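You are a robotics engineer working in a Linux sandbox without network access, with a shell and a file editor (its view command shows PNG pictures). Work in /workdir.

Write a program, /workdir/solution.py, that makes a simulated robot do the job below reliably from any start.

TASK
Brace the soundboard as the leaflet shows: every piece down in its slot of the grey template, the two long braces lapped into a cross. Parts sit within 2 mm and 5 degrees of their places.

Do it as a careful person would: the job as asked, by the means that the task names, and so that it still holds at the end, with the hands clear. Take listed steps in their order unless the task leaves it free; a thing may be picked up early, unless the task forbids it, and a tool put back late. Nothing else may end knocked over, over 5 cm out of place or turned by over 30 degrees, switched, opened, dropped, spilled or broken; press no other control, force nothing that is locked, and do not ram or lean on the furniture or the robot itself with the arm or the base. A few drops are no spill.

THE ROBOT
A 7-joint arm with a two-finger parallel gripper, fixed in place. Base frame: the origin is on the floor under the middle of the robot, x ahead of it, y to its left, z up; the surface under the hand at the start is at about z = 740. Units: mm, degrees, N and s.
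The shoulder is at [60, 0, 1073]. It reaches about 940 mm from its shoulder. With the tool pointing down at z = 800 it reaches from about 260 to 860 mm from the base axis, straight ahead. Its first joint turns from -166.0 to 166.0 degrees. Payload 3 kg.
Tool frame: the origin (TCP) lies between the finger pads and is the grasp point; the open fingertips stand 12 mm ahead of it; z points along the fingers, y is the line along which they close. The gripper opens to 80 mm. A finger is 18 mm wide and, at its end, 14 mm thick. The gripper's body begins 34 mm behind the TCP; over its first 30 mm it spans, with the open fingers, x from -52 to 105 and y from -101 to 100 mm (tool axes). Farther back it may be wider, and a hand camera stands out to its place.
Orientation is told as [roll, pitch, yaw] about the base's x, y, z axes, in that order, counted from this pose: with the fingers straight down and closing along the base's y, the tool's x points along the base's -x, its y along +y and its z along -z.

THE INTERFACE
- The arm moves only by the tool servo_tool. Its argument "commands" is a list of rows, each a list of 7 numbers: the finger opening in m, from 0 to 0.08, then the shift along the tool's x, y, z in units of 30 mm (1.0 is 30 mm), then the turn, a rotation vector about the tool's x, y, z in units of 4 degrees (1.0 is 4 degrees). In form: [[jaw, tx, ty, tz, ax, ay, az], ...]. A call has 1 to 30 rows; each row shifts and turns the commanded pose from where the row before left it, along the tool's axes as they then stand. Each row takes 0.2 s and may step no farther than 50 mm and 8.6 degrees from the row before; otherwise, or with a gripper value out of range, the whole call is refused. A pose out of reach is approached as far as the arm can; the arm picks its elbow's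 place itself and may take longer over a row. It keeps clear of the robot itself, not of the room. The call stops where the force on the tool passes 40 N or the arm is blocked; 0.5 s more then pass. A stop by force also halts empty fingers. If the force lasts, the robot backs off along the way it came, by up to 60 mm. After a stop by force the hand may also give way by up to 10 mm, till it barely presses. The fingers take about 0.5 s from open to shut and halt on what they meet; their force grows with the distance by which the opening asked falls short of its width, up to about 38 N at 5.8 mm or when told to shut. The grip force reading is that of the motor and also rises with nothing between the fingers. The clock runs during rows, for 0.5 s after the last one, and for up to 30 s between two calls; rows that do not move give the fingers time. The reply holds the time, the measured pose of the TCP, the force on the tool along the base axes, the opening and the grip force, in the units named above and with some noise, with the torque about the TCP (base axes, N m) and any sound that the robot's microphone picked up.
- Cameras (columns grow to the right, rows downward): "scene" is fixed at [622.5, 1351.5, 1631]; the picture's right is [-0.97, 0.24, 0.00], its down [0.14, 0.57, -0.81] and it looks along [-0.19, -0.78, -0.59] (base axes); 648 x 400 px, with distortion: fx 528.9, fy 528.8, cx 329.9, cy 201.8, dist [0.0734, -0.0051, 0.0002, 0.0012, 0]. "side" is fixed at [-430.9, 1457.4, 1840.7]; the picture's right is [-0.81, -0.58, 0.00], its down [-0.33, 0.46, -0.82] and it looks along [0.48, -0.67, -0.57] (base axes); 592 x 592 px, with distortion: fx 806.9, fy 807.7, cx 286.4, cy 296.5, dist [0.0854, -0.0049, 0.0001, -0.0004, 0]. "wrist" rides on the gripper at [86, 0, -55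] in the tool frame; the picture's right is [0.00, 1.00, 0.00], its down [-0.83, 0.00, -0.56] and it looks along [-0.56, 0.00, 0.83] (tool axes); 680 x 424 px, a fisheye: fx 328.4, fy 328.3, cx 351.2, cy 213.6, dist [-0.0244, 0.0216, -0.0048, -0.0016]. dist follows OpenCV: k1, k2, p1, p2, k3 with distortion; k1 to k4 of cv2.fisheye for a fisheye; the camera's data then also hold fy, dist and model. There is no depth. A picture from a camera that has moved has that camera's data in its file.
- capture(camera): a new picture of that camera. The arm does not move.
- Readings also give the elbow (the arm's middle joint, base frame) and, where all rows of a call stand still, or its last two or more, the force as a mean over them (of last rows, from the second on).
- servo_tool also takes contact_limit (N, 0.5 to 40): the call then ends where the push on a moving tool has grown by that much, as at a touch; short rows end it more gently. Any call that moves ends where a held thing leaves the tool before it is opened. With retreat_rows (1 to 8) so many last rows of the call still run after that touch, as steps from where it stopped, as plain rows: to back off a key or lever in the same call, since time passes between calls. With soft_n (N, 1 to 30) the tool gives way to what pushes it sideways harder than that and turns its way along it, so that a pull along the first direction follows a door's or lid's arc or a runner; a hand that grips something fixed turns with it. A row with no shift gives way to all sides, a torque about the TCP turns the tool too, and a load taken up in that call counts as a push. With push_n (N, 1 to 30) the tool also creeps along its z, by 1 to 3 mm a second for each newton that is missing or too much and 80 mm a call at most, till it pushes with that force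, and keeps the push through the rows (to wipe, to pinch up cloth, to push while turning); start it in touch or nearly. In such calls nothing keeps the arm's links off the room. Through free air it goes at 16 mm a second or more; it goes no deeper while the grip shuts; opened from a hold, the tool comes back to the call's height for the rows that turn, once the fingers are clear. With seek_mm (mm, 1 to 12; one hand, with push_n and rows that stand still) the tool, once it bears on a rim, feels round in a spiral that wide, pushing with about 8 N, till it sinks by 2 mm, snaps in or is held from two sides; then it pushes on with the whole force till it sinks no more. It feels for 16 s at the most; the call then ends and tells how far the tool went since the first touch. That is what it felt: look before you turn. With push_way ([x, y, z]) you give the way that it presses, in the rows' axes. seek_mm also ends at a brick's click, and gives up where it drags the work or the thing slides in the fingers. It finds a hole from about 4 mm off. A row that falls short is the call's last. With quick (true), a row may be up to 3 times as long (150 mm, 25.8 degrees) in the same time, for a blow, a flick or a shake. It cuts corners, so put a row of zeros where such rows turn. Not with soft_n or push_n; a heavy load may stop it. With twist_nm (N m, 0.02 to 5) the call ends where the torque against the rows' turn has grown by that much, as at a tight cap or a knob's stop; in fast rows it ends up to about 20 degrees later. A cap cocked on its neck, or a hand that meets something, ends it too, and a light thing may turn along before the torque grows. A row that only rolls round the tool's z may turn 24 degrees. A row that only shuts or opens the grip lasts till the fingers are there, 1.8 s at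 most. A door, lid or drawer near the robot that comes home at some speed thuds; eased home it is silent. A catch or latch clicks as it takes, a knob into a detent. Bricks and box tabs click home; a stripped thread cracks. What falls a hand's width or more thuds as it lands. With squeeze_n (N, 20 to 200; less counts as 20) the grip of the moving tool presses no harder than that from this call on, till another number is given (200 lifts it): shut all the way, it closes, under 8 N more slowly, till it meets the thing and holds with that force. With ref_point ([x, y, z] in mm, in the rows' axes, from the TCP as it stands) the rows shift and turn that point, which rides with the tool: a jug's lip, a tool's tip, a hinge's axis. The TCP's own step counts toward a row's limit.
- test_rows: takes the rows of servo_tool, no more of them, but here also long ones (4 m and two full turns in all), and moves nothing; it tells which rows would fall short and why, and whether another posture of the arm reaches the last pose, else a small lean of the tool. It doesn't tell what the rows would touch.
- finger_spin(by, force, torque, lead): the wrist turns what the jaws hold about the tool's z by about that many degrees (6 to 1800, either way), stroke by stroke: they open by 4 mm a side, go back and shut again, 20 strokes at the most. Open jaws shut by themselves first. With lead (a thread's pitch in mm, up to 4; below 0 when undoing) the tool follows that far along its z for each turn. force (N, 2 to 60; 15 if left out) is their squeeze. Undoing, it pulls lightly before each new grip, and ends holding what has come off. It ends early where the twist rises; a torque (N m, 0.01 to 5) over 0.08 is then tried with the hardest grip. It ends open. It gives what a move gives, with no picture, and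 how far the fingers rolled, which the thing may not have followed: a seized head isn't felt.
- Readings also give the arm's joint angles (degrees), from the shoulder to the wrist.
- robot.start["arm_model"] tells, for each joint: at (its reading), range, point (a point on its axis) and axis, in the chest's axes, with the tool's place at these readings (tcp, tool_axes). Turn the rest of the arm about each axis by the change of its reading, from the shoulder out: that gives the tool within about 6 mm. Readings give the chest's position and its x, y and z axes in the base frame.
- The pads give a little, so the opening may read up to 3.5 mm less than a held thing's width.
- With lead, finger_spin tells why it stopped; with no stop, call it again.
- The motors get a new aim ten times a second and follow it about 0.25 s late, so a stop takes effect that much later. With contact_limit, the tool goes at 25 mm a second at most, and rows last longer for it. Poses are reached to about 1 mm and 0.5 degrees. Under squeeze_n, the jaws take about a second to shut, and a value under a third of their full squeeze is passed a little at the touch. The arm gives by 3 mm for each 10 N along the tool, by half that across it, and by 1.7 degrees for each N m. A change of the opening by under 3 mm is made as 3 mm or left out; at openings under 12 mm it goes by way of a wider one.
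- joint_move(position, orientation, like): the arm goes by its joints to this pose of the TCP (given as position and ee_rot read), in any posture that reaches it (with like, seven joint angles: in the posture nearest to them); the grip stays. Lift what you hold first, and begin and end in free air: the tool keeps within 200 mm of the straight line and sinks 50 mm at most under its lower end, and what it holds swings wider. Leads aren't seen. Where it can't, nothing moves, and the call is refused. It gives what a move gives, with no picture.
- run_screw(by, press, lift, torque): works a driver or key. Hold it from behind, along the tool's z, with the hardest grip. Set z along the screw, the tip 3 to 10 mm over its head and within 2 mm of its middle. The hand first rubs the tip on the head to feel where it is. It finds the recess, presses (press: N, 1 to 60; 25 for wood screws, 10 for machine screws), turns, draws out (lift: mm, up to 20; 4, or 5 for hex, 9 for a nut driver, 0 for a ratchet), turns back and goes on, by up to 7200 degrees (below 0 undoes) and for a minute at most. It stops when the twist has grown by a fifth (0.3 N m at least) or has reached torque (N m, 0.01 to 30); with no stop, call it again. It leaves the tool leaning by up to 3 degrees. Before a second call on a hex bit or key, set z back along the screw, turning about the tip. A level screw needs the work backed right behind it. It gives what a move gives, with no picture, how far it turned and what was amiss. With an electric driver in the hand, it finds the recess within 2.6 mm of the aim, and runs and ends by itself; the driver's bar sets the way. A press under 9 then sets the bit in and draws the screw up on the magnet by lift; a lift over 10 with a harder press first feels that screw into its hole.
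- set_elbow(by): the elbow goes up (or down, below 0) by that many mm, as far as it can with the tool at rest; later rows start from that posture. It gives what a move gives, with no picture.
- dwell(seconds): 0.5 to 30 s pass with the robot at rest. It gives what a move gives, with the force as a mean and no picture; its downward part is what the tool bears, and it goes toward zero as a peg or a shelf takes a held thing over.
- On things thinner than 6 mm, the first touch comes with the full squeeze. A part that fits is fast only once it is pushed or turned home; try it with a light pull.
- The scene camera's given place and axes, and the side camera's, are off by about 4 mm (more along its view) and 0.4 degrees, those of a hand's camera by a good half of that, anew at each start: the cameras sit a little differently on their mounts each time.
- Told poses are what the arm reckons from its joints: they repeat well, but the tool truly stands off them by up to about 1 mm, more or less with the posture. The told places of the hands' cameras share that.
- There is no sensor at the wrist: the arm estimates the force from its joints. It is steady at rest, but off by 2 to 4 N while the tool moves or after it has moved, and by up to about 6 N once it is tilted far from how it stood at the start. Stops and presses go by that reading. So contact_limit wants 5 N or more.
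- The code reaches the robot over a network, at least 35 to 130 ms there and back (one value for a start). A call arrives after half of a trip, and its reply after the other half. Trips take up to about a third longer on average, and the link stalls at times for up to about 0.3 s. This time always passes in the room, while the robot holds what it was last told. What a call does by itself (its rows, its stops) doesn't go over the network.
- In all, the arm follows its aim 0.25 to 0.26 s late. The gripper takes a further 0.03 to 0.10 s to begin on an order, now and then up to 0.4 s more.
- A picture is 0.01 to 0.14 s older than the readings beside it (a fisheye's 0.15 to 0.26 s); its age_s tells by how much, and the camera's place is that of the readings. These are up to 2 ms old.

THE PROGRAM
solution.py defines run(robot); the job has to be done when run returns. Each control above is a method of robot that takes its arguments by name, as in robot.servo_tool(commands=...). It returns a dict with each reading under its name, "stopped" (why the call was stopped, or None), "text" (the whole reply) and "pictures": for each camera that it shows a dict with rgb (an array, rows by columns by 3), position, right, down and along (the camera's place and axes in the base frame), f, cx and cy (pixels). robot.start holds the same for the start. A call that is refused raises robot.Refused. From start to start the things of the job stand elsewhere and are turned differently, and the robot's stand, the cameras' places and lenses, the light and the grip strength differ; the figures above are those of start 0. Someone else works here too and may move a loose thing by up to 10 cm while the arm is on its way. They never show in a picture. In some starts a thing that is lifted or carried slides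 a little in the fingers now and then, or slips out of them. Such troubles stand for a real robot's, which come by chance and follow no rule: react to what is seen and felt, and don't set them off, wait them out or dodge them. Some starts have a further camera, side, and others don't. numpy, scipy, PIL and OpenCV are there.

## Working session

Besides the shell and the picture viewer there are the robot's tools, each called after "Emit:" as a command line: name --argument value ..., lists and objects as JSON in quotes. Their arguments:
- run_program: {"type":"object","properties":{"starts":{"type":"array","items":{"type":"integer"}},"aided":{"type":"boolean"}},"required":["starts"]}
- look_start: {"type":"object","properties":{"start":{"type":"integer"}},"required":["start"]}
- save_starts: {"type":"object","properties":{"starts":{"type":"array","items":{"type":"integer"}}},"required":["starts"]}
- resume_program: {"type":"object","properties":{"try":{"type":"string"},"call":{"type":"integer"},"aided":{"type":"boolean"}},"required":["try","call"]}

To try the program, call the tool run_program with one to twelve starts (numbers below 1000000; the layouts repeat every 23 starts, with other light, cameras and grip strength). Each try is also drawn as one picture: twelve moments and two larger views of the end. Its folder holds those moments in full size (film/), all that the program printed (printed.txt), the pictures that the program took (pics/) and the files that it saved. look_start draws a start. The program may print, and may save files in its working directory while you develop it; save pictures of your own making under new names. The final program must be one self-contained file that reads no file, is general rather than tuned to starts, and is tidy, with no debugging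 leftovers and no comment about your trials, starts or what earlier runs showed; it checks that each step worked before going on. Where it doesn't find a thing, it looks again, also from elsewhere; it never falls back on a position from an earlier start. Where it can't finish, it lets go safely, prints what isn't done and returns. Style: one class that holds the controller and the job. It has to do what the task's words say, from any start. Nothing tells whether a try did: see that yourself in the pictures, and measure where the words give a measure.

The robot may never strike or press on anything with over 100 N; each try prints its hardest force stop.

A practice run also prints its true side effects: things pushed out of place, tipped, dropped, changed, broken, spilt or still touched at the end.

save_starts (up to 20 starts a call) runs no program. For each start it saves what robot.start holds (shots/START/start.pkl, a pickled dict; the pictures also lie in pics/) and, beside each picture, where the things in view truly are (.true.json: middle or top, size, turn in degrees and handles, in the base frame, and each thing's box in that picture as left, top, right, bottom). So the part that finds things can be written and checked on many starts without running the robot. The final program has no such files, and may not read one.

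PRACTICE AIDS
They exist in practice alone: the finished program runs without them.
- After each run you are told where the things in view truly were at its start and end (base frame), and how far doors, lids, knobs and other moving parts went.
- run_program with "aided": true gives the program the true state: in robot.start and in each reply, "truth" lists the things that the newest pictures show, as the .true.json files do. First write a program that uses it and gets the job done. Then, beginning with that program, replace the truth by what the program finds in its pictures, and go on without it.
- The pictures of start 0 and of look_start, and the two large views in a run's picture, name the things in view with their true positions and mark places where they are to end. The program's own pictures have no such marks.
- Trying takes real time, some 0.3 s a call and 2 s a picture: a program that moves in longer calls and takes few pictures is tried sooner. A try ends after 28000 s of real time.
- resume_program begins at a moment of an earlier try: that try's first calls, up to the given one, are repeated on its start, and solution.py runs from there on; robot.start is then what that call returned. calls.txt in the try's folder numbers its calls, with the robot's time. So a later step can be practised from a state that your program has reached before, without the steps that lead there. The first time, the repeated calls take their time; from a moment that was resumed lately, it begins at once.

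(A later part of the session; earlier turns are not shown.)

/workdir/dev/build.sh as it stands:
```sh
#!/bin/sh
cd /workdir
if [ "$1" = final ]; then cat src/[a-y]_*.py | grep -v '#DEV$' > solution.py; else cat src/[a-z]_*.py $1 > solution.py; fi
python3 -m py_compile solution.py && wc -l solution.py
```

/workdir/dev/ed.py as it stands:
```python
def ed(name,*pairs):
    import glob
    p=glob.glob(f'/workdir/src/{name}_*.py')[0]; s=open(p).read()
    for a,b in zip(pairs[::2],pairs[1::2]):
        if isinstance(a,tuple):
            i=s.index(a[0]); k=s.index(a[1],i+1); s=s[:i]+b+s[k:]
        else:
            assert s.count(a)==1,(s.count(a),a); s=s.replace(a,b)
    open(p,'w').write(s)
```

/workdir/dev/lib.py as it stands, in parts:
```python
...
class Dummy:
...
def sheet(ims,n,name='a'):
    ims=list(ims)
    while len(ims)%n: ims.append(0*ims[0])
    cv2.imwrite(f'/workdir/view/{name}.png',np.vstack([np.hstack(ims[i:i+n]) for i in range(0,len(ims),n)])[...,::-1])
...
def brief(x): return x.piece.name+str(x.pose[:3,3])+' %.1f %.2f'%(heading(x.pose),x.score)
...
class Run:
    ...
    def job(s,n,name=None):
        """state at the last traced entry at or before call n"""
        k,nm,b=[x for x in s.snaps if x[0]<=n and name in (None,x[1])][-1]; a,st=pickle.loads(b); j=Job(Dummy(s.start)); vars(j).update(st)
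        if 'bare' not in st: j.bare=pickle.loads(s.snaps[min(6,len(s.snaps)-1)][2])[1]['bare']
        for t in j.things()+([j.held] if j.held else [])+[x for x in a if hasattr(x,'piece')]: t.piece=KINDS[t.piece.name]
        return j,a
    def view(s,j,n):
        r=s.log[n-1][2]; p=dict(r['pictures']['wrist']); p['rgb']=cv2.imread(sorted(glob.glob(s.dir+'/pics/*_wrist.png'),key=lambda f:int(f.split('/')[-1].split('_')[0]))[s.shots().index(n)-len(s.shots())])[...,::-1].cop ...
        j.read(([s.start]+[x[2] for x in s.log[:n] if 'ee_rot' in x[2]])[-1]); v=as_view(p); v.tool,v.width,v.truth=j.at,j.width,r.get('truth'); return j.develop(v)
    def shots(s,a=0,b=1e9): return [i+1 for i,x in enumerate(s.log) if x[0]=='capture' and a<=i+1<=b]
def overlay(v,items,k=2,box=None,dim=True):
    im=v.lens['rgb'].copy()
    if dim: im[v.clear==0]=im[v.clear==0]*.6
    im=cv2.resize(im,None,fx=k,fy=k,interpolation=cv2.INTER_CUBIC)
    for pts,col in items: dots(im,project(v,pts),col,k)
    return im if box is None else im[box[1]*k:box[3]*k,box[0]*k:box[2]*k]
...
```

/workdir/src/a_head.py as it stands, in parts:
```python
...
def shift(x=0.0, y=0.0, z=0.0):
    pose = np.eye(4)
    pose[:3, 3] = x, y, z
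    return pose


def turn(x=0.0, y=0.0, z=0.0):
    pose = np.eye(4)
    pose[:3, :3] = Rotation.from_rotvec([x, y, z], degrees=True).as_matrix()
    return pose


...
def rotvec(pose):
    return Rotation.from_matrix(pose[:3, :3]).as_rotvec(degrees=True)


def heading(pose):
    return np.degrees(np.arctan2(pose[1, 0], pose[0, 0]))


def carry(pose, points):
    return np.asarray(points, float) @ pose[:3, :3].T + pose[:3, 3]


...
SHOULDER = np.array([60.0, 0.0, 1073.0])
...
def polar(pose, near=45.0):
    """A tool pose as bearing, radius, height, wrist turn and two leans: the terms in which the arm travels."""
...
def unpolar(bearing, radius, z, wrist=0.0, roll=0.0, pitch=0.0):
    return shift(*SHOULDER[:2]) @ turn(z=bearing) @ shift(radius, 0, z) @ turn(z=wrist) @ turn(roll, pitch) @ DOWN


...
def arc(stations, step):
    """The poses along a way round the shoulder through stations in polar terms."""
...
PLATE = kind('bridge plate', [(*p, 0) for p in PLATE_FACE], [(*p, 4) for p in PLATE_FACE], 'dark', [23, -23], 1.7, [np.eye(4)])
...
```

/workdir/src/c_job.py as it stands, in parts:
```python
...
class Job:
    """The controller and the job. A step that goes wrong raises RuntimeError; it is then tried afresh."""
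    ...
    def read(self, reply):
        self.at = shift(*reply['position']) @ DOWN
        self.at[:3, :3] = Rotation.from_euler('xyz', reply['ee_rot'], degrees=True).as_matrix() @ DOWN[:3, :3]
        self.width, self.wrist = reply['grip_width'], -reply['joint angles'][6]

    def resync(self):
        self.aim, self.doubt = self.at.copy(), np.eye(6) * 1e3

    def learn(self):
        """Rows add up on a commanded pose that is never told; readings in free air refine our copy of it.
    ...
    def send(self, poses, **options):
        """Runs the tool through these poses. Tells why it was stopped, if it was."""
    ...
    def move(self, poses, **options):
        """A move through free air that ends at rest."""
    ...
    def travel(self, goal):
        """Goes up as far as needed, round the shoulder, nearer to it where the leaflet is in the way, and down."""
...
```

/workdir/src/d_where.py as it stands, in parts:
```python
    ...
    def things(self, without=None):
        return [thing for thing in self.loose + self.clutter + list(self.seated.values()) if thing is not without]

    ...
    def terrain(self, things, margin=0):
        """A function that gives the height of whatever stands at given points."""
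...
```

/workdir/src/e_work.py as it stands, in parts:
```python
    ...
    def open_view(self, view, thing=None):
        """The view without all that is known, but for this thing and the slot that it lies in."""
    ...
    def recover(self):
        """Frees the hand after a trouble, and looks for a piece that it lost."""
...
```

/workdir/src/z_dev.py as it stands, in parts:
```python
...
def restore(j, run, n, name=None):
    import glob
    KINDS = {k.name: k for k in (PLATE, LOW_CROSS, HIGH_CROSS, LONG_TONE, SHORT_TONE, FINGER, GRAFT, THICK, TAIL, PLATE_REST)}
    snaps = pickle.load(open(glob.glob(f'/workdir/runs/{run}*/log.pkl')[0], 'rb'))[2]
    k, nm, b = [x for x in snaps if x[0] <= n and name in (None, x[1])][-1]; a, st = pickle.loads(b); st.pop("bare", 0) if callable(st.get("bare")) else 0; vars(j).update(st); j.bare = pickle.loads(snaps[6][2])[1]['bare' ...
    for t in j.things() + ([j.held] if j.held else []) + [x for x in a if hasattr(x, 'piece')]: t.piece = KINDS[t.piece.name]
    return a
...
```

Emit:
resume_program --try "030_start104" --call 658

```text
start 104: the program ran to its end; ended at 1366 s after 6 calls; force stops 0; side effects: none; picture: runs/031_start104/film.png
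truly, at the start (base frame, mm): top-notched cross brace middle [286.0, 606.0, 748.0], turned -140.0 degrees; bottom-notched cross brace middle [601.0, 198.0, 748.0], turned 45.0 degrees; thick cross bar middle [648.0, 191.0, 748.0], turned 53.0 degrees; long tone bar middle [193.0, 791.0, 747.0], turned 145.0 degrees; short tone bar middle [93.0, 431.0, 747.0], turned 128.0 degrees; finger brace middle [73.0, 505.0, 746.0], turned -31.0 degrees; finger brace middle [113.0, 698.0, 746.0], turned 43.0 degrees; finger brace middle [100.0, 598.0, 746.0], turned 180.0 degrees; finger brace middle [554.0, 59.0, 746.0], turned -92.0 degrees; finger brace middle [789.0, 100.0, 746.0], turned -128.0 degrees; finger brace middle [635.0, -32.0, 746.0], turned -26.0 degrees; flat neck graft middle [867.0, 171.0, 744.0], turned -30.0 degrees; tail block middle [201.0, 661.0, 755.0], turned 95.0 degrees; dark bridge plate middle [688.0, 89.0, 753.0], turned -37.0 degrees; wooden rest middle [688.0, 89.0, 745.0], turned 53.0 degrees
truly, at the end (base frame, mm): top-notched cross brace middle [382.0, 368.0, 763.0], turned 0.0 degrees; bottom-notched cross brace middle [535.0, 243.0, 763.0], turned 18.0 degrees; thick cross bar middle [648.0, 191.0, 748.0], turned 53.0 degrees; long tone bar middle [193.0, 791.0, 747.0], turned 145.0 degrees; short tone bar middle [93.0, 431.0, 747.0], turned 128.0 degrees; finger brace middle [73.0, 505.0, 746.0], turned -31.0 degrees; finger brace middle [113.0, 698.0, 746.0], turned 43.0 degrees; finger brace middle [100.0, 598.0, 746.0], turned 180.0 degrees; finger brace middle [554.0, 59.0, 746.0], turned -92.0 degrees; finger brace middle [789.0, 100.0, 746.0], turned -128.0 degrees; finger brace middle [635.0, -32.0, 746.0], turned -26.0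 degrees; flat neck graft middle [867.0, 171.0, 744.0], turned -30.0 degrees; tail block middle [201.0, 661.0, 755.0], turned 95.0 degrees; dark bridge plate middle [367.0, 418.0, 757.0], turned -45.0 degrees
start [  33.4  315.4 1059.3    0.1   -0.1   -0.1] [ 129.   99. -126.  151.   62.  114.  -59.] [ -90.  290. 1073.] 1360.3 None
clock: 1361.1
position: [323.2, 173.8, 1059.3]
ee_rot: [-0.1, -0.1, 33.5]
force: [-2.9, -1.2, 1.8]
ft_torque: [0.14, -0.43, 0.06]
grip_width: 79.9
gripper_force: 0.0
joint angles: [129.1, 98.7, -125.7, 151.2, 61.7, 114.0, -59.0]
elbow: [-90.0, 290.0, 1073.1]
out of reach, approached as far as the ar
elbow [  33.4  315.4 1059.3    0.1   -0.1   -0.1] [ 129.   99. -126.  151.   62.  114.  -59.] [ -90.  290. 1073.] 1361.1 None
True [0. 0. 0.] [-0. -0. -0.]
clock: 1362.0
position: [323.3, 173.8, 1059.3]
ee_rot: [-0.1, -0.1, 33.5]
force: [-2.9, -1.2, 1.7]
ft_torque: [0.13, -0.42, 0.05]
grip_width: 79.9
gripper_force: 0.0
joint angles: [129.1, 98.7, -125.7, 151.2, 61.7, 114.0, -59.0]
elbow: [-90.0, 290.0, 1073.1]
out of reach, approached as far as the ar
elbow [  33.4  315.5 1059.3    0.1   -0.1   -0.1] [ 129.   99. -126.  151.   62.  114.  -59.] [ -90.  290. 1073.] 1362.0 None
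True [-0.05 -0.04  0.  ] [ 0. -0. -0.]
still [  33.4  315.4 1059.3    0.1   -0.1   -0.1] [ 129.   99. -126.  151.   62.  114.  -59.] [ -90.  290. 1073.] 1363.2 None
[ 0.02  0.01 -0.  ]
Traceback (most recent call last):
  File "solution.py", line 1584, in run
    try: DEV(j) if 'DEV' in globals() else j.run()
         ~~~^^^
  File "solution.py", line 1598, in DEV
    j.travel(unpolar(b,400,1000,w)); show('go')
    ~~~~~~~~^^^^^^^^^^^^^^^^^^^^^^^
  File "solution.py", line 696, in travel
    self.move(min(routes, key=lambda route: route[0])[1])
    ~~~~~~~~~^^^^^^^^^^^^^^^^^^^^^^^^^^^^^^^^^^^^^^^^^^^^
  File "solution.py", line 661, in move
    raise RuntimeError('the arm fell short of a pose')
RuntimeError: the arm fell short of a pose

calls 6 cpu 0 seated 2
```

```bash
cd /workdir; cat > dev/t41.py <<'E'
exec(open('/workdir/dev/lib.py').read())
def swivel(r):
    j.read(r); S=SHOULDER; E=np.array(r['elbow'])-S; P=carry(j.at,[0,0,-207])-S; u=P/norm(P); side=np.cross([0,0,1],u); side/=norm(side); up=np.cross(u,side)
    return np.degrees(np.arctan2(E@side,E@up))
for name in sys.argv[1:]:
    R=Run(name); j=Job(Dummy(R.start)); last=0; lp=None
    for n,(nm,kw,r) in enumerate(R.log,1):
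        if nm=='capture': continue
        s=swivel(r); p=np.round(polar(j.at,j.wrist)[:4])
        if abs(s-last)>28 and max(abs(s),abs(last))>50: print(name,n,len(kw['commands']),'%.0f->%.0f'%(last,s),lp,p,np.round(r['joint angles']))
        last,lp=s,p
E
python3 dev/t41.py 030_start104 025_start84 028_start98 028_start101 | head -50
```

```text
030_start104 143 30 -8->-66 [ 38. 623. 940.  94.] [ 72. 895. 853. 163.] [  55.   79.   36.   46.  -56.   26. -140.]
030_start104 148 30 -70->-26 [ 71. 902. 886. 189.] [ 71. 780. 887. 110.] [ 48.  48.  23.  92. -50.  11. -75.]
030_start104 151 30 -52->-11 [ 71. 901. 886. 100.] [ 71. 779. 887.  20.] [ 61.  44.  10.  96. -21.   5.  -6.]
030_start104 655 10 32->85 [  -8.  316. 1060.    0.] [  28.  316. 1060.    0.] [ 128.   92. -125.  152.   59.  108.  -56.]
030_start104 1237 30 79->-19 [ 32. 527. 826. 103.] [  -8.  316. 1060.    0.] [ 17. -46. -24. 158. -18.  67.  16.]
028_start101 380 12 -27->-58 [ 21. 780. 878. 133.] [ 21. 896. 877. 143.] [   4.   75.   33.   48.  -51.   26. -122.]
028_start101 382 30 -58->-0 [ 21. 896. 877. 143.] [  0. 502. 987.  57.] [ -7.  -1.  11. 134. -21.  49. -39.]
028_start101 561 30 9->59 [ -16.  601. 1060.    0.] [  22.  896.  878. -127.] [ 39.  75. -34.  48.  52.  26. 106.]
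028_start101 564 30 59->19 [  22.  896.  878. -127.] [ 22. 780. 878. -47.] [ 39.  47. -16.  93.  39.   7.  20.]
```

```bash
cd /workdir; cat > dev/exp13.py <<'E'
def DEV(j):
    at,w=j.at,j.width; restore(j,'030_start104',652,'check'); j.at,j.width=at,w; j.resync()
    def show(tag):
        r=REC.log[-1][2]; print(tag, np.round(polar(j.at,j.wrist),1), np.round(r['joint angles']), np.round(r['elbow']), r['clock'], r['stopped'])
    def elbow(by):
        r=j.robot.robot.set_elbow(by=by); print(by, r['text'][r['text'].index('elbow'):][30:200].replace('\n',' ')); REC.log.append(('set_elbow',{},r)); j.read(r); show('elbow')
        print('   ',j.learn(), (inv(j.aim)@j.at)[:3,3], rotvec(inv(j.aim)@j.at))
    j.move([j.aim]); show('start')
    elbow(50); elbow(100)
    j.travel(unpolar(33,520,1060,0)); show('out')
    elbow(400); elbow(400); elbow(100)
    for b,r,z,w in [(70,400,1000,170),(20,600,900,170),(-8,316,1060,0),(60,316,1060,0),(20,600,900,-100),(-8,316,1060,0),(60,316,1060,0)]:
        try: j.travel(unpolar(b,r,z,w)); show('go')
        except RuntimeError as e: print(e); show('no')
        elbow(400)
E
dev/build.sh dev/exp13.py
```

```text
1602 solution.py
```

Emit:
resume_program --try "030_start104" --call 658

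```text
start 104: the program ran to its end; ended at 1408 s after 23 calls; force stops 0; side effects: none; picture: runs/032_start104/film.png
truly, at the start (base frame, mm): top-notched cross brace middle [286.0, 606.0, 748.0], turned -140.0 degrees; bottom-notched cross brace middle [601.0, 198.0, 748.0], turned 45.0 degrees; thick cross bar middle [648.0, 191.0, 748.0], turned 53.0 degrees; long tone bar middle [193.0, 791.0, 747.0], turned 145.0 degrees; short tone bar middle [93.0, 431.0, 747.0], turned 128.0 degrees; finger brace middle [73.0, 505.0, 746.0], turned -31.0 degrees; finger brace middle [113.0, 698.0, 746.0], turned 43.0 degrees; finger brace middle [100.0, 598.0, 746.0], turned 180.0 degrees; finger brace middle [554.0, 59.0, 746.0], turned -92.0 degrees; finger brace middle [789.0, 100.0, 746.0], turned -128.0 degrees; finger brace middle [635.0, -32.0, 746.0], turned -26.0 degrees; flat neck graft middle [867.0, 171.0, 744.0], turned -30.0 degrees; tail block middle [201.0, 661.0, 755.0], turned 95.0 degrees; dark bridge plate middle [688.0, 89.0, 753.0], turned -37.0 degrees; wooden rest middle [688.0, 89.0, 745.0], turned 53.0 degrees
truly, at the end (base frame, mm): top-notched cross brace middle [382.0, 368.0, 763.0], turned 0.0 degrees; bottom-notched cross brace middle [535.0, 243.0, 763.0], turned 18.0 degrees; thick cross bar middle [648.0, 191.0, 748.0], turned 53.0 degrees; long tone bar middle [193.0, 791.0, 747.0], turned 145.0 degrees; short tone bar middle [93.0, 431.0, 747.0], turned 128.0 degrees; finger brace middle [73.0, 505.0, 746.0], turned -31.0 degrees; finger brace middle [113.0, 698.0, 746.0], turned 43.0 degrees; finger brace middle [100.0, 598.0, 746.0], turned 180.0 degrees; finger brace middle [554.0, 59.0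, 746.0], turned -92.0 degrees; finger brace middle [789.0, 100.0, 746.0], turned -128.0 degrees; finger brace middle [635.0, -32.0, 746.0], turned -26.0 degrees; flat neck graft middle [867.0, 171.0, 744.0], turned -30.0 degrees; tail block middle [201.0, 661.0, 755.0], turned 95.0 degrees; dark bridge plate middle [367.0, 418.0, 757.0], turned -45.0 degrees
0.0, -0.0, 1072.9] chest axes: [[1.0, 0.0, 0.0], [0.0, 1.0, 0.0], [0.0, 0.0, 1.0]]
elbow [ 20.  601.  901.3 170.1   0.1  -0.2] [  36.   23.  -17.  116.    9.   43. -176.] [ 231.   96. 1334.] 1380.7 None
    True [ 0.22 -0.11 -0.37] [ 0.03 -0.22  0.02]
go [  -7.9  315.5 1058.9    0.1    0.3    0. ] [  8. -44. -15. 159. -11.  65.   9.] [ -98.  -43. 1356.] 1387.3 None
400 t of reach, approached as far as the arm can: row 1 chest position: [-0.0, -0.1, 1072.9] chest axes: [[1.0, 0.0, 0.0], [0.0, 1.0, 0.0002], [0.0, -0.0002, 1.0]]
elbow [  -8.1  315.4 1059.7    0.3    0.3    0. ] [ -5. -43.  -3. 159.  -2.  64.   2.] [ -94.    8. 1361.] 1388.4 None
    True [ 0.16 -0.32 -0.38] [-0.18  0.04 -0.23]
go [  60.1  315.6 1059.9   -0.2    0.2    0.2] [ 39. -45.  19. 158.  15.  66. -13.] [ -88.  -85. 1352.] 1391.8 None
400 out of reach, approached as far as the arm can: row 1 chest position: [-0.0, 0.1, 1072.9] chest axes: [[1.0, 0.0, 0.0001], [0.0, 1.0, 0.0], [-0.0001, 0.0, 1.0]]
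elbow [  60.1  315.5 1060.    -0.2    0.2    0.2] [ 45. -44.  14. 158.  11.  65.  -9.] [ -69.  -99. 1356.] 1392.8 None
    True [ 0.16  0.36 -0.03] [-0.18  0.16  0.14]
go [ 20.  599.  899.1 -99.9  -0.3   0.1] [ 12.  22.   8. 116.  -4.  42. 103.] [ 247.   52. 1336.] 1398.0 None
400 ut of reach, approached as far as the arm can: row 1 chest position: [-0.0, 0.1, 1072.9] chest axes: [[1.0, 0.0, 0.0], [0.0, 1.0, 0.0], [0.0, 0.0, 1.0]]
elbow [ 20.  599.  899.2 -99.9  -0.3   0.2] [ 12.  22.   8. 116.  -4.  42. 103.] [ 247.   52. 1336.] 1398.8 None
    True [ 0.03 -0.43  0.  ] [ 0.16  0.17 -0.09]
go [  -8.   315.9 1059.6   -0.1    0.1   -0. ] [ -1. -43.  -7. 159.  -5.  64.   5.] [ -95.   -9. 1360.] 1402.4 None
400 ut of reach, approached as far as the arm can: row 1 chest position: [-0.0, 0.1, 1072.9] chest axes: [[1.0, 0.0, 0.0], [0.0, 1.0, 0.0], [0.0, 0.0, 1.0]]
elbow [  -8.   316.  1059.6   -0.1    0.1   -0. ] [ -1. -43.  -7. 159.  -5.  64.   5.] [ -95.   -9. 1360.] 1403.3 None
    True [-0.07  0.13  0.13] [-0.06  0.01  0.07]
go [  60.   316.2 1059.8    0.    -0.2   -0. ] [ 43. -44.  16. 158.  12.  65. -11.] [ -76.  -94. 1355.] 1406.7 None
400  out of reach, approached as far as the arm can: row 1 chest position: [-0.1, 0.2, 1072.9] chest axes: [[1.0, 0.0, 0.0001], [0.0, 1.0, -0.0001], [-0.0001, 0.0001, 1.0]]
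elbow [  59.9  316.2 1059.7    0.1   -0.2   -0. ] [ 55. -43.   5. 159.   3.  64.  -3.] [ -33. -123. 1361.] 1407.8 None
    True [-0.08 -0.21  0.09] [ 0.15 -0.01 -0.02]
calls 23 cpu 0 seated 2
```

```bash
cd /workdir; grep -v "chest" runs/032_start104/printed.txt | head -18; grep -c . runs/032_start104/printed.txt
```

```text
start [  33.4  315.4 1059.3    0.1   -0.1   -0.1] [ 129.   99. -126.  151.   62.  114.  -59.] [ -90.  290. 1073.] 1360.2 None
elbow [  33.4  315.4 1059.3    0.1   -0.1   -0.1] [ 129.   99. -126.  151.   62.  114.  -59.] [ -90.  290. 1073.] 1361.1 None
    True [0. 0. 0.] [-0. -0. -0.]
elbow [  33.4  315.5 1059.3    0.1   -0.1   -0.1] [ 129.   99. -126.  151.   62.  114.  -59.] [ -90.  290. 1073.] 1362.0 None
    True [-0.05 -0.04  0.  ] [ 0. -0. -0.]
out [  33.   519.6 1060.4    0.    -0.     0.1] [ 110.   76. -109.  119.   68.   99.  -46.] [  28.  309. 1175.] 1364.5 None
elbow [  32.9  519.6 1060.     0.1   -0.     0.1] [ 146.   10. -115.  125.   10.   60.   -8.] [  86.   73. 1390.] 1366.8 None
    True [ 0.19 -0.61  0.1 ] [-0.    0.1  -0.09]
elbow [  32.9  519.4 1060.     0.1   -0.     0.1] [ 146.   10. -115.  125.   10.   60.   -8.] [  86.   73. 1390.] 1367.7 None
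    True [ 0.38 -0.24  0.06] [ 0.    0.08 -0.09]
elbow [  32.9  519.4 1060.     0.1   -0.     0.1] [ 146.   10. -115.  125.   10.   60.   -8.] [  86.   73. 1390.] 1368.6 None
    True [ 0.31 -0.19  0.04] [ 0.    0.07 -0.08]
the arm fell short of a pose
no [  53.   454.8 1026.9   91.8   -0.    -0.2] [ 163.   32. -115.  138.   34.   61. -117.] [ -50.  111. 1360.] 1374.9 None
elbow [  53.   454.7 1027.    91.8   -0.    -0.2] [ 163.   32. -115.  138.   34.   61. -117.] [ -50.  111. 1360.] 1375.8 None
    True [-0.  0. -0.] [-0. -0.  0.]
go [ 20.  600.7 900.8 170.1  -0.   -0.2] [  68.   33.  -51.  114.   34.   49. -192.] [ 201.  176. 1309.] 1379.2 None
elbow [ 20.  601.  901.3 170.1   0.1  -0.2] [  36.   23.  -17.  116.    9.   43. -176.] [ 231.   96. 1334.] 1380.7 None
47
```

```bash
cd /workdir/dev; python3 - <<'E'
from ed import ed
ed('c', """        self.width, self.wrist = reply['grip_width'], -reply['joint angles'][6]
""", """        self.width, self.twist, self.wrist = reply['grip_width'], reply['joint angles'][2], -reply['joint angles'][6]
""",
"""    def body(self):
""", """    def raise_elbow(self):
        \"\"\"The elbow drifts sideways and down as the wrist turns: brings it back up.\"\"\"
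        if abs(self.twist) > 30:
            with suppress(self.robot.Refused):
                self.read(self.robot.set_elbow(by=400))
                self.resync()

    def unwind(self):
        \"\"\"Takes the hand high up and there brings an upper arm that has twisted round back to its plain posture.\"\"\"
        start = polar(self.aim, self.wrist)
        up, out = start.copy(), np.array([start[0], 560, self.table + 400, 0, 0, 0])
        up[1:3] = min(start[1], 560), out[2]
        self.send(arc([start, up, out], 24))
        with suppress(self.robot.Refused):
            self.read(self.robot.joint_move(position=unpolar(*out)[:3, 3].tolist(), orientation=[0, 0, out[0]],
                                            like=[out[0], 5, 0, 115, 0, 70, 0]))
        self.resync()

    def body(self):
""",
"""        floor, body = self.terrain(self.things(), 9), self.body()
        start, end =""", """        self.raise_elbow()
        floor, body = self.terrain(self.things(), 9), self.body()
        start, end =""")
ed('e', """        self.resync()
        if lost is not None:
            self.drops""", """        self.resync()
        if abs(self.twist) > 80:
            self.unwind()
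        if lost is not None:
            self.drops""")
E
cd ..; cat > dev/exp13.py <<'E'
def DEV(j):
    at,w,tw,wr=j.at,j.width,j.twist,j.wrist; restore(j,'030_start104',652,'check'); j.at,j.width,j.twist,j.wrist=at,w,tw,wr; j.resync()
    def show(tag):
        r=REC.log[-1][2]; print(tag, np.round(polar(j.at,j.wrist),1), np.round(r['joint angles']), np.round(r['elbow']), r['clock'], r['stopped'])
    j.recover(); show('recovered'); print([x[0] for x in REC.log])
    for b,r,z,w in [(70,400,1000,170),(20,600,900,170),(-8,316,1060,0),(60,316,1060,0),(20,600,900,-100),(-8,316,1060,0),(60,316,1060,0)]:
        try: j.travel(unpolar(b,r,z,w)); show('go')
        except RuntimeError as e: print(e); show('no')
E
dev/build.sh dev/exp13.py
```

```text
1616 solution.py
```

Emit:
resume_program --try "030_start104" --call 658

```text
start 104: the program ran to its end; ended at 1406 s after 12 calls; force stops 0; side effects: none; picture: runs/033_start104/film.png
truly, at the start (base frame, mm): top-notched cross brace middle [286.0, 606.0, 748.0], turned -140.0 degrees; bottom-notched cross brace middle [601.0, 198.0, 748.0], turned 45.0 degrees; thick cross bar middle [648.0, 191.0, 748.0], turned 53.0 degrees; long tone bar middle [193.0, 791.0, 747.0], turned 145.0 degrees; short tone bar middle [93.0, 431.0, 747.0], turned 128.0 degrees; finger brace middle [73.0, 505.0, 746.0], turned -31.0 degrees; finger brace middle [113.0, 698.0, 746.0], turned 43.0 degrees; finger brace middle [100.0, 598.0, 746.0], turned 180.0 degrees; finger brace middle [554.0, 59.0, 746.0], turned -92.0 degrees; finger brace middle [789.0, 100.0, 746.0], turned -128.0 degrees; finger brace middle [635.0, -32.0, 746.0], turned -26.0 degrees; flat neck graft middle [867.0, 171.0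, 744.0], turned -30.0 degrees; tail block middle [201.0, 661.0, 755.0], turned 95.0 degrees; dark bridge plate middle [688.0, 89.0, 753.0], turned -37.0 degrees; wooden rest middle [688.0, 89.0, 745.0], turned 53.0 degrees
truly, at the end (base frame, mm): top-notched cross brace middle [382.0, 368.0, 763.0], turned 0.0 degrees; bottom-notched cross brace middle [535.0, 243.0, 763.0], turned 18.0 degrees; thick cross bar middle [648.0, 191.0, 748.0], turned 53.0 degrees; long tone bar middle [193.0, 791.0, 747.0], turned 145.0 degrees; short tone bar middle [93.0, 431.0, 747.0], turned 128.0 degrees; finger brace middle [73.0, 505.0, 746.0], turned -31.0 degrees; finger brace middle [113.0, 698.0, 746.0], turned 43.0 degrees; finger brace middle [100.0, 598.0, 746.0], turned 180.0 degrees; finger brace middle [554.0, 59.0, 746.0], turned -92.0 degrees; finger brace middle [789.0, 100.0, 746.0], turned -128.0 degrees; finger brace middle [635.0, -32.0, 746.0], turned -26.0 degrees; flat neck graft middle [867.0, 171.0, 744.0], turned -30.0 degrees; tail block middle [201.0, 661.0, 755.0], turned 95.0 degrees; dark bridge plate middle [367.0, 418.0, 757.0], turned -45.0 degrees
recovered [  33.4  560.5 1140.2    0.1    0.     0. ] [ 47.  -0. -14. 108.   0.  72.  -0.] [ 128.   45. 1389.] 1370.5 None
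['servo_tool', 'servo_tool', 'servo_tool', 'joint_move']
go [ 70.  400.8 999.4 169.9   0.    0. ] [  78.  -20.   -8.  151.   -4.   49. -167.] [  66.  -34. 1398.] 1377.9 None
go [ 19.9 599.1 899.9 170.1  -0.2  -0.1] [  47.   24.  -28.  116.   16.   44. -181.] [ 223.  116. 1331.] 1383.4 None
go [  -8.1  315.2 1060.6    0.3    0.1   -0.1] [ 16. -46. -22. 158. -17.  67.  15.] [ -99.  -78. 1347.] 1390.0 None
go [  60.   316.  1060.3    0.    -0.1    0.1] [ 60. -43.   0. 159.   0.  64.  -0.] [ -18. -132. 1361.] 1393.4 None
go [ 19.9 599.5 900.2 -99.9   0.1  -0. ] [ 30.  22. -10. 116.   6.  42.  96.] [ 235.   84. 1336.] 1398.6 None
go [  -8.   315.9 1059.6    0.     0.1    0.2] [ 16. -46. -22. 158. -17.  66.  15.] [ -98.  -76. 1349.] 1402.1 None
go [  60.   316.7 1060.    -0.1   -0.    -0.1] [ 59. -42.   1. 159.   1.  64.  -0.] [ -19. -130. 1362.] 1405.5 None
calls 12 cpu 0 seated 2
```

```bash
cd /workdir; awk '$1>=36 && $1<=175' runs/030_start109/trace.txt | grep -v "trim\|along" | cut -c1-200 | head -70; python3 - <<'E'
exec(open('/workdir/dev/lib.py').read())
R=Run('030_start109'); last={}
for n,(nm,kw,r) in enumerate(R.log,1):
    for t in r.get('truth') or []:
        if t['name']=='finger brace': continue
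        c=np.array(t['centre'])
        if t['name'] in last and norm(c-last[t['name']][1])>4: print(last[t['name']][0],'->',n,t['name'],last[t['name']][1],c)
        last[t['name']]=n,c
E
```

```text
36    side bridge plate(776.3 81.2 750.8 -135.5)0.95
36 inspect bridge plate(776.3 81.2 750.8 -135.5)0.95 -> .
45    width 28.9 30.0 axis 1 [  5.43 703.56 764.6   39.27  -0.3   -0.  ]
46 pick bridge plate(776.8 81.6 751.0 -135.4)0.95 . . . -> None
48 attempt TROUBLE the bridge plate slipped (test)
58 find_pieces . . 240 -> None
58    missing []
58 recover -> None
60    side bridge plate(769.4 123.0 746.2 -80.2)0.96
60 inspect bridge plate(769.4 123.0 746.2 -80.2)0.96 -> .
68    width 0.0 30.0 axis 1 [ 11.66 720.47 758.3  -92.77  -1.    -0.9 ]
68 attempt TROUBLE the fingers did not close on the bridge plate
70 recover -> None
72    side bridge plate(774.0 123.4 742.3 -85.2)0.81
72 inspect bridge plate(774.0 123.4 742.3 -85.2)0.81 -> .
79    width 0.0 30.0 axis 1 [ 11.45 725.95 757.3  -95.89  -2.3   -2.  ]
79 attempt TROUBLE the fingers did not close on the bridge plate
81 recover -> None
83    side bridge plate(766.0 122.6 740.6 -82.1)0.91
83 inspect bridge plate(766.0 122.6 740.6 -82.1)0.91 -> .
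83 any_grasp bridge plate(766.0 122.6 740.6 -82.1)0.91 . -> .
89    width 0.0 30.0 axis 1 [ 10.2  715.82 758.5  -92.83  -5.12  12.62]
89 attempt TROUBLE the fingers did not close on the bridge plate
91 recover -> None
93    side bridge plate(764.7 119.7 747.8 -81.6)0.00
93 inspect bridge plate(764.4 119.6 744.1 -81.6)0.91 -> None
101 find_pieces . . 240 -> None
101    missing []
103    side bridge plate(736.7 113.9 740.1 -81.1)0.67
103 inspect bridge plate(736.7 113.9 740.1 -81.1)0.67 -> .
112    width 28.9 30.0 axis 1 [ 11.45 688.1  753.7  -92.65  -0.     0.1 ]
113 pick bridge plate(737.7 112.8 740.3 -81.0)0.67 . . . -> None
117    in hand [ 0.7  -0.07  4.25] [-0.16  5.15  1.34] 0.55
117 aim_at_slot 0 (367.4 347.4 755.1 -135.0) -> None
122 lay_down (60.5 597.1 740.1 -135.1) -> None
124    side bridge plate(60.1 597.7 740.2 -135.2)0.86
124 inspect bridge plate(60.1 597.7 740.2 -135.2)0.86 -> .
130    width 28.9 30.0 axis 1 [ 88.47 614.02 754.   136.23   0.     0.  ]
131 pick bridge plate(60.0 597.6 740.1 -135.2)0.86 . . . -> None
133    in hand [1.08 0.22 0.1 ] [ 0.05 -0.03 -0.24] 0.98
133    grip [-24.18  -0.04  13.88] slot [0.53 0.21 0.03] 0.03 0.9
133 aim_at_slot 0 (367.4 347.4 755.1 -135.0) -> (367.1 346.8 755.1 -135.0)
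139    tap 0 0 -0.24 [ 0.41 -0.29] [-0.01 -0.04  0.08] [0.7, -1.7, 3.2]
139 insert 0 (367.1 346.8 755.1 -135.0) -> True
144    side bridge plate(367.1 346.5 757.0 -135.5)0.83
144 inspect bridge plate(367.1 346.5 757.0 -135.5)0.83 -> .
144    ends [3.09 0.81] [0.78 0.42]
146    pressed -0.1 [-0.6, -0.9, 4.2]
147 check 0 -> True
149    side 0
149 inspect top-notched cross brace(226.9 502.5 740.6 45.0)0.86 -> None
157 find_pieces . . 240 -> None
157    missing ['top-notched cross brace']
175 find_pieces . . 720 -> None
175    missing ['top-notched cross brace', 'bottom-notched cross brace', 'finger brace']
45 -> 46 dark bridge plate [776.  81. 753.] [776.  82. 767.]
46 -> 47 dark bridge plate [776.  82. 767.] [769. 123. 746.]
46 -> 47 wooden rest [775.  82. 745.] [778.  79. 745.]
67 -> 68 dark bridge plate [769. 123. 746.] [773. 122. 744.]
78 -> 79 thick cross bar [669.  91. 748.] [661.  90. 748.]
78 -> 79 dark bridge plate [773. 122. 744.] [764. 120. 745.]
88 -> 89 thick cross bar [661.  90. 748.] [638.  84. 748.]
88 -> 89 dark bridge plate [765. 120. 744.] [740. 115. 744.]
88 -> 89 wooden rest [774.  78. 745.] [753.  71. 745.]
112 -> 113 dark bridge plate [738. 114. 744.] [738. 114. 758.]
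113 -> 114 dark bridge plate [738. 114. 758.] [581. 331. 777.]
114 -> 115 dark bridge plate [581. 331. 777.] [349. 382. 774.]
117 -> 118 top-notched cross brace [226. 502. 748.] [138. 555. 748.]
117 -> 118 short tone bar [188. 622. 747.] [165. 643. 747.]
117 -> 118 tail block [ 49. 487. 755.] [ 17. 517. 755.]
117 -> 118 dark bridge plate [349. 382. 773.] [ 61. 598. 752.]
118 -> 119 dark bridge plate [ 61. 598. 752.] [ 60. 598. 742.]
130 -> 131 dark bridge plate [ 60. 598. 742.] [ 60. 598. 756.]
131 -> 132 dark bridge plate [ 60. 598. 756.] [351. 391. 778.]
133 -> 134 dark bridge plate [351. 391. 778.] [368. 347. 779.]
134 -> 135 dark bridge plate [368. 347. 779.] [366. 346. 769.]
138 -> 139 dark bridge plate [366. 346. 769.] [367. 347. 760.]
```

```bash
cd /workdir; python3 - <<'E'
exec(open('/workdir/dev/lib.py').read())
R=Run('030_start109')
j,a=R.job(117,'lay_down'); print(brief(j.held),j.grip[:3,3],[ (t.piece.name[:6],np.round(t.pose[:3,3])) for t in j.things()])
p=j.aim.copy()
for n in (118,119):
    nm,kw,r=R.log[n-1]; print(n,r['position'],r['force'],r['stopped'],r['grip_width'])
    for row in kw['commands']:
        p=p@shift(*np.array(row[1:4])*30)@turn(*np.array(row[4:])*4); q=p@j.grip
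        if n==118: print('   ',np.round(q[:3,3]),round(heading(q)))
for n in (117,118,119):
    print([(t['name'][:8],t['centre'],t['yaw']) for t in R.log[n-1][2]['truth'] if t['centre'][1]>300])
E
```

```text
bridge plate[737.7  112.82 740.28] -81.0 0.67 [-24.02  -0.    13.38] [('tail b', array([ 49., 487., 740.])), ('finger', array([104., 507., 740.])), ('thick ', array([670.,  92., 740.])), ('short ', array([189., 622., 741.])), ('neck g', array([ 616., -114.,  740.])), ('long t', array([365., 606., 741.])), ('finger', array([575.,   5., 740.])), ('bottom', array([602., 128., 740.])), ('finger', array([269., 604., 740.])), ('top-no', array([227., 502., 741.])), ('finger', array([291., 745., 740.])), ('finger', array([553., -58., 740.])), ('finger', array([686., -22., 740.])), ('rest', array([776.,  81., 740.]))]
118 [77.7, 614.6, 769.2] [0.3, 0.1, 2.1] None 28.9
    [345. 387. 776.] -135
    [338. 397. 776.] -135
    [326. 414. 776.] -135
    [313. 429. 776.] -135
    [300. 445. 776.] -135
    [285. 460. 775.] -135
    [271. 474. 775.] -135
    [255. 489. 775.] -135
    [238. 502. 775.] -135
    [221. 515. 775.] -135
    [203. 528. 774.] -135
    [185. 540. 774.] -135
    [166. 551. 774.] -135
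    [146. 562. 774.] -135
    [125. 572. 774.] -135
    [104. 581. 773.] -135
    [ 83. 589. 773.] -135
    [ 68. 595. 773.] -135
    [ 61. 597. 773.] -135
    [ 61. 597. 769.] -135
    [ 61. 597. 760.] -135
    [ 61. 597. 756.] -135
    [ 61. 597. 756.] -135
    [ 61. 597. 756.] -135
    [ 61. 597. 756.] -135
119 [77.0, 614.4, 754.0] [0.2, -0.7, 5.5] None 28.9
[('top-notc', [226.0, 502.0, 748.0], 45.0), ('long ton', [365.0, 605.0, 747.0], -42.0), ('short to', [188.0, 622.0, 747.0], -38.0), ('finger b', [268.0, 604.0, 746.0], -78.0), ('finger b', [290.0, 744.0, 746.0], -28.0), ('finger b', [103.0, 507.0, 746.0], -178.0), ('tail blo', [49.0, 487.0, 755.0], -63.0), ('dark bri', [349.0, 382.0, 773.0], -45.0), ('bracing ', [657.0, 548.0, 873.0], -54.0)]
[('top-notc', [138.0, 555.0, 748.0], 31.0), ('long ton', [365.0, 605.0, 747.0], -42.0), ('short to', [165.0, 643.0, 747.0], -38.0), ('finger b', [242.0, 631.0, 746.0], -138.0), ('finger b', [290.0, 744.0, 746.0], -28.0), ('finger b', [79.0, 528.0, 746.0], -149.0), ('tail blo', [17.0, 517.0, 755.0], -76.0), ('dark bri', [61.0, 598.0, 752.0], -45.0), ('ruler', [375.0, 912.0, 741.0], -33.0)]
[('top-notc', [138.0, 555.0, 748.0], 31.0), ('long ton', [365.0, 605.0, 747.0], -42.0), ('short to', [165.0, 643.0, 747.0], -38.0), ('finger b', [242.0, 631.0, 746.0], -138.0), ('finger b', [290.0, 744.0, 746.0], -28.0), ('finger b', [79.0, 528.0, 746.0], -149.0), ('tail blo', [17.0, 517.0, 755.0], -76.0), ('dark bri', [60.0, 598.0, 742.0], -45.0), ('ruler', [375.0, 912.0, 741.0], -33.0)]
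```

```bash
cd /workdir; python3 - <<'E'
exec(open('/workdir/dev/lib.py').read())
R=Run('030_start109')
j,a=R.job(62,'pick'); print(R.shots(58,104), rotvec(turn(z=-heading(a[0].pose))@a[0].pose))
ims=[]
for n in R.shots(58,66)[-2:]:
    v=R.view(j,n); ims.append(overlay(v,[(carry(a[0].pose,PLATE.points),(0,255,0))],1,dim=False))
print([t for t in R.log[60][2]['truth'] if 'plate' in t['name']])
j,a=R.job(157,'find_pieces')
for n in R.shots(150,157)[:2]:
    v=R.view(j,n); ims.append(overlay(v,[],1,dim=False))
sheet(ims,2)
E
```

```text
[58, 60, 63, 72, 74, 83, 85, 93, 95, 97, 99, 101, 103] [ 0.63 -2.23  0.01]
[{'name': 'dark bridge plate', 'centre': [769.0, 123.0, 746.0], 'size': [30.0, 128.0, 4.0], 'yaw': 10.0, 'tilt': 10, 'foot_top_z': [739.0, 754.0]}]
```

View /workdir/view/a.png

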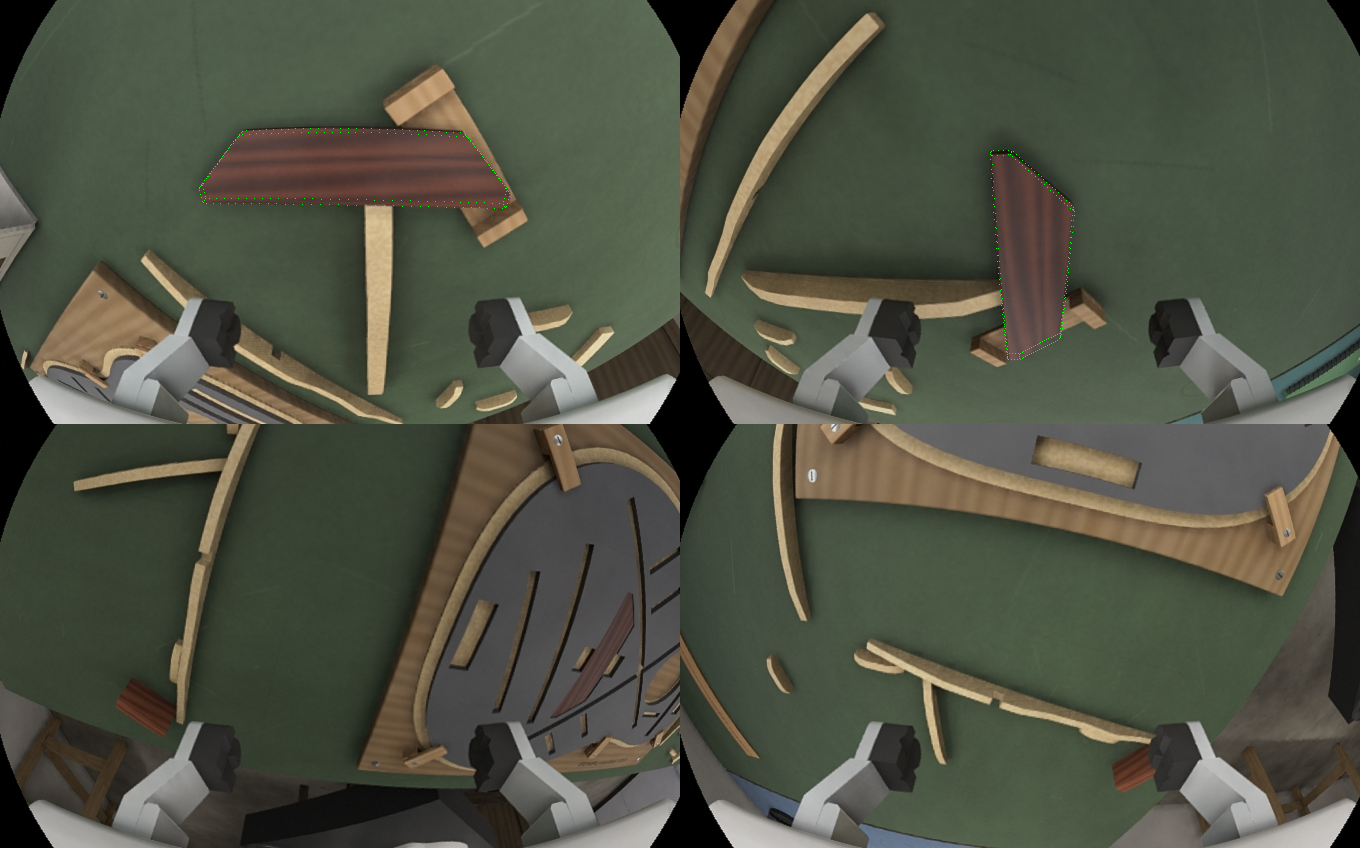

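```bash
cd /workdir; cat dev/t38.py; cat dev/t26.py; cat dev/t37.py; python3 dev/sum.py 030_start108 | cut -c1-2500
```

```text
exec(open('/workdir/dev/lib.py').read())
R=Run(sys.argv[1])
for k in map(int,sys.argv[2:]):
    j,a=R.job(k,'find_pieces'); prev=max(x[0] for x in R.snaps if x[0]<k); S=R.shots(prev,k)[-(9 if a[1]>300 else 4):]; V=[R.view(j,n) for n in S]
    o=j.identify; seen=[]
    def idf(*a):
        t=o(*a)
        print('  streak',a[0], t.score and brief(t))
        return t
    j.identify=idf; old=list(j.loose); t=time.time(); j.find_pieces(V,*a); print(k,'%.0fs'%(time.time()-t),[brief(t) for t in j.loose if not any(t is u for u in old)][-4:],'| missing',[p.name for p in j.missing()],'| other',[brief(t) for t in seen if not any(t is u for u in j.loose)][:6])
exec(open('/workdir/dev/lib.py').read())
for run in sys.argv[1:]:
    R=Run(run); k=[x[0] for x in R.snaps if x[1]=='find_pieces'][0]; j,a=R.job(k,'find_pieces'); V=[R.view(j,n) for n in R.shots(0,k)][1:11]
    j.find_bench(V); o=j.identify; seen=[]
    def idf(*a):
        t=o(*a)
        if t.score>.3: seen.append(t)
        return t
    j.identify=idf; t=time.time(); j.find_pieces(V,*a); print(run,'%.0fs'%(time.time()-t),' '.join('%s%.2f'%(t.piece.name[:2],t.score) for t in j.loose),'| missing',[p.name for p in j.missing()])
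exec(open('dev/lib.py').read())
R=Run(sys.argv[1]); P=np.array([float(x) for x in sys.argv[2].split(',')]); lo,hi=int(sys.argv[3]),int(sys.argv[4])
j,a=R.job(hi); V=[R.view(j,n) for n in R.shots(lo,hi)]
ims=[];ims2=[]
for v in sorted([v for v in V if shows(v,P)],key=lambda v:norm(v.pose[:3,3]-P))[:5]:
    o=j.open_view(v); u,w=project(v,P).astype(int); u=np.clip(u,60,620); w=np.clip(w,60,364)
    ims.append(overlay(o,[(P[None],(255,0,0))],2,(u-60,w-60,u+60,w+60),False)); ims2.append(overlay(o,[],2,(u-60,w-60,u+60,w+60)))
sheet(ims+ims2,len(ims))
030_start108 taps 25 picks 34 : 50!bridge plate*; 95!X1*; 107!it was other cross brace; 111!it was other cross brace; 123!X1 slipped; 167!X2*; 210!long tone bar*; 229!fingers did not close on long tone; 233 suF; 255 suT; 265 suT; 274 suT; 282 suT; 291 suT; 300 suT; 309 suT; 
  309 FAILED 3; 323!short tone bar*; 367!F*; 436!F*; 501!F*; 560!F*; 570 miss ['F']; 572 gone:F(411; 572 CHECK8; 604!F*; 614 miss ['F']; 616 gone:F(625; 616 CHECK9; 656 gone:F(455; 666 gone:F(459; 676 gone:F(459; 684 miss ['F']; 686 gone:F(550; 686 CHECK10; 704 miss ['F']; 713 miss ['F']; 721 miss ['F']; 729 miss ['F']; 737 miss ['F']; 745 miss ['F']; 753 miss ['F']; 761 miss ['F']; 769 miss ['F']; 777 miss ['F']; 787 gone:F(459; 797 gone:F(459; 807 gone:F(459; 817 gone:F(459; 827 gone:F(459; 835 miss ['F']; 837 gone:F(550; 837 CHECK10; 855 miss ['F']; 864 miss ['F']; 872 miss ['F']; 880 miss ['F']; 888 miss ['F']; 896 miss ['F']; 904 miss ['F']; 912 miss ['F']; 920 miss ['F']; 928 miss ['F']; 936 miss ['F']; 944 miss ['F']; 963 miss ['F']; 971 miss ['F']; 981 gone:F(459; 991 gone:F(459; 
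  999 FAILED 10
```

```bash
cd /workdir; awk '$1>=210 && $1<=310' runs/030_start108/trace.txt | grep -v "trim\|missing" | cut -c1-170 | head -50; python3 - <<'E'
exec(open('/workdir/dev/lib.py').read())
R=Run('030_start108')
ims=[]
for k in (255,274):
    j,a=R.job(k-1,'stand_up')
    for n in R.shots(0,k)[-2:]:
        v=R.view(j,n); ims.append(overlay(v,[(carry(a[0].pose,a[0].piece.points),(0,255,0))],2,(170,60,510,272),dim=False))
j,a=R.job(665,'inspect')
for n in (656,666):
    j,a=R.job(n-1,'inspect')
    v=R.view(j,n); ims.append(overlay(j.open_view(v,min(j.loose,key=lambda t:norm(t.pose-a[0].pose))),[(carry(a[0].pose,a[0].piece.points),(0,255,0))],2,(170,60,510,272)))
sheet(ims,2)
last=None
for n in range(205,312):
    t=[(t['centre'],t['yaw'],t.get('tilt')) for t in R.log[n][2].get('truth') or [] if 'long tone' in t['name']]
    if t and t!=last: print(n+1,t); last=t
E
```

```text
210 attempt TROUBLE the long tone bar slipped (test)
220 find_pieces . . 240 -> None
220 recover -> None
222    side long tone bar(375.9 321.6 761.1 71.3)0.88
222 inspect long tone bar(375.9 321.6 761.1 71.3)0.88 -> .
222 any_grasp long tone bar(375.9 321.6 761.1 71.3)0.88 . -> .
224    along [-1.08 -1.22  0.94] -0.93 0.54 dz None
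229    width 0.0 7.0 axis 1 [ 46.16 447.97 780.4   24.9  -20.4    0.92]
229 attempt TROUBLE the fingers did not close on the long tone bar
231 recover -> None
233    side long tone bar(383.1 317.2 763.6 70.4)0.70
233 inspect long tone bar(383.1 317.2 763.6 70.4)0.70 -> .
233 stand_up long tone bar(383.1 317.2 763.6 70.4)0.70 . . -> False
233 any_grasp long tone bar(383.1 317.2 763.6 70.4)0.70 . -> .
235    along [ 1.5  -1.17  0.55] 0.97 0.89 dz None
240    width 13.1 14.0 axis 2 [ 45.46 451.5  774.5   24.05  -0.9    0.7 ]
241 pick long tone bar(383.2 318.8 764.8 69.7)0.70 . . . -> None
246 lay_down (220.8 410.2 743.7 54.6) -> None
248    side long tone bar(221.4 409.1 743.7 54.7)0.83
248 inspect long tone bar(221.4 409.1 743.7 54.7)0.83 -> .
250    along [ 0.5  -0.01  0.05] 0.0 0.78 dz 0.05
254    rolled [15.37 -3.13  1.49] [-1.3, 1.5, -0.1]
255 stand_up long tone bar(221.1 409.9 740.2 54.9)0.83 . . -> True
257    side long tone bar(221.2 410.1 743.7 54.6)0.82
257 inspect long tone bar(221.2 410.1 743.7 54.6)0.82 -> .
259    along [ 0.17 -0.08 -0.02] -0.0 0.79 dz 0.1
264    rolled [-1.83 -2.89  1.27] [0.0, -1.4, 1.2]
265 stand_up long tone bar(220.7 410.7 740.2 54.7)0.82 . . -> True
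267    side long tone bar(220.5 410.2 743.7 54.7)0.82
267 inspect long tone bar(220.5 410.2 743.7 54.7)0.82 -> .
269    along [ 0.03 -0.58 -0.44] 0.0 0.83 dz 0.62
273    rolled [-0.23 -3.19  1.31] [-1.4, -0.3, -0.2]
274 stand_up long tone bar(220.3 410.4 740.4 54.6)0.82 . . -> True
276    side long tone bar(220.5 410.1 743.7 54.7)0.85
276 inspect long tone bar(220.5 410.1 743.7 54.7)0.85 -> .
278    along [0.7  0.06 0.36] -0.01 0.76 dz -0.09
281    rolled [ 0.03 -3.07  1.93] [-1.2, -0.5, -1.2]
282 stand_up long tone bar(220.1 411.3 740.2 54.5)0.85 . . -> True
284    side long tone bar(220.9 410.6 743.7 54.6)0.84
284 inspect long tone bar(220.9 410.6 743.7 54.6)0.84 -> .
286    along [-0.04 -0.49 -0.39] 0.0 0.83 dz 0.45
290    rolled [-14.63  -3.61   1.37] [-1.1, 0.1, 0.6]
291 stand_up long tone bar(220.6 410.8 740.3 54.7)0.84 . . -> True
293    side long tone bar(220.2 410.9 743.6 54.8)0.85
293 inspect long tone bar(220.2 410.9 743.6 54.8)0.85 -> .
295    along [ 0.74 -0.22 -0.2 ] 0.01 0.83 dz 0.16
299    rolled [30.03 -3.74  1.66] [-1.5, -0.4, -0.3]
300 stand_up long tone bar(220.2 411.8 740.2 55.1)0.85 . . -> True
302    side long tone bar(219.9 411.1 743.7 55.1)0.84
302 inspect long tone bar(219.9 411.1 743.7 55.1)0.84 -> .
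206 [([147.0, 450.0, 747.0], -39.0, 0)]
207 [([147.0, 450.0, 761.0], -39.0, 0)]
208 [([147.0, 450.0, 774.0], -39.0, 0)]
209 [([372.0, 322.0, 764.0], -109.0, 93)]
227 [([372.0, 322.0, 764.0], -109.0, 96)]
229 [([376.0, 321.0, 764.0], -111.0, 97)]
230 [([377.0, 321.0, 764.0], -110.0, 93)]
240 [([376.0, 321.0, 765.0], -110.0, 87)]
241 [([376.0, 321.0, 779.0], -110.0, 87)]
242 [([214.0, 414.0, 759.0], -125.0, 86)]
243 [([215.0, 415.0, 744.0], -125.0, 87)]
244 [([215.0, 414.0, 745.0], -125.0, 87)]
245 [([216.0, 413.0, 743.0], -125.0, 90)]
254 [([216.0, 414.0, 743.0], -125.0, 90)]
264 [([215.0, 415.0, 743.0], -125.0, 90)]
299 [([214.0, 415.0, 743.0], -125.0, 90)]
308 [([213.0, 416.0, 743.0], -125.0, 90)]
```

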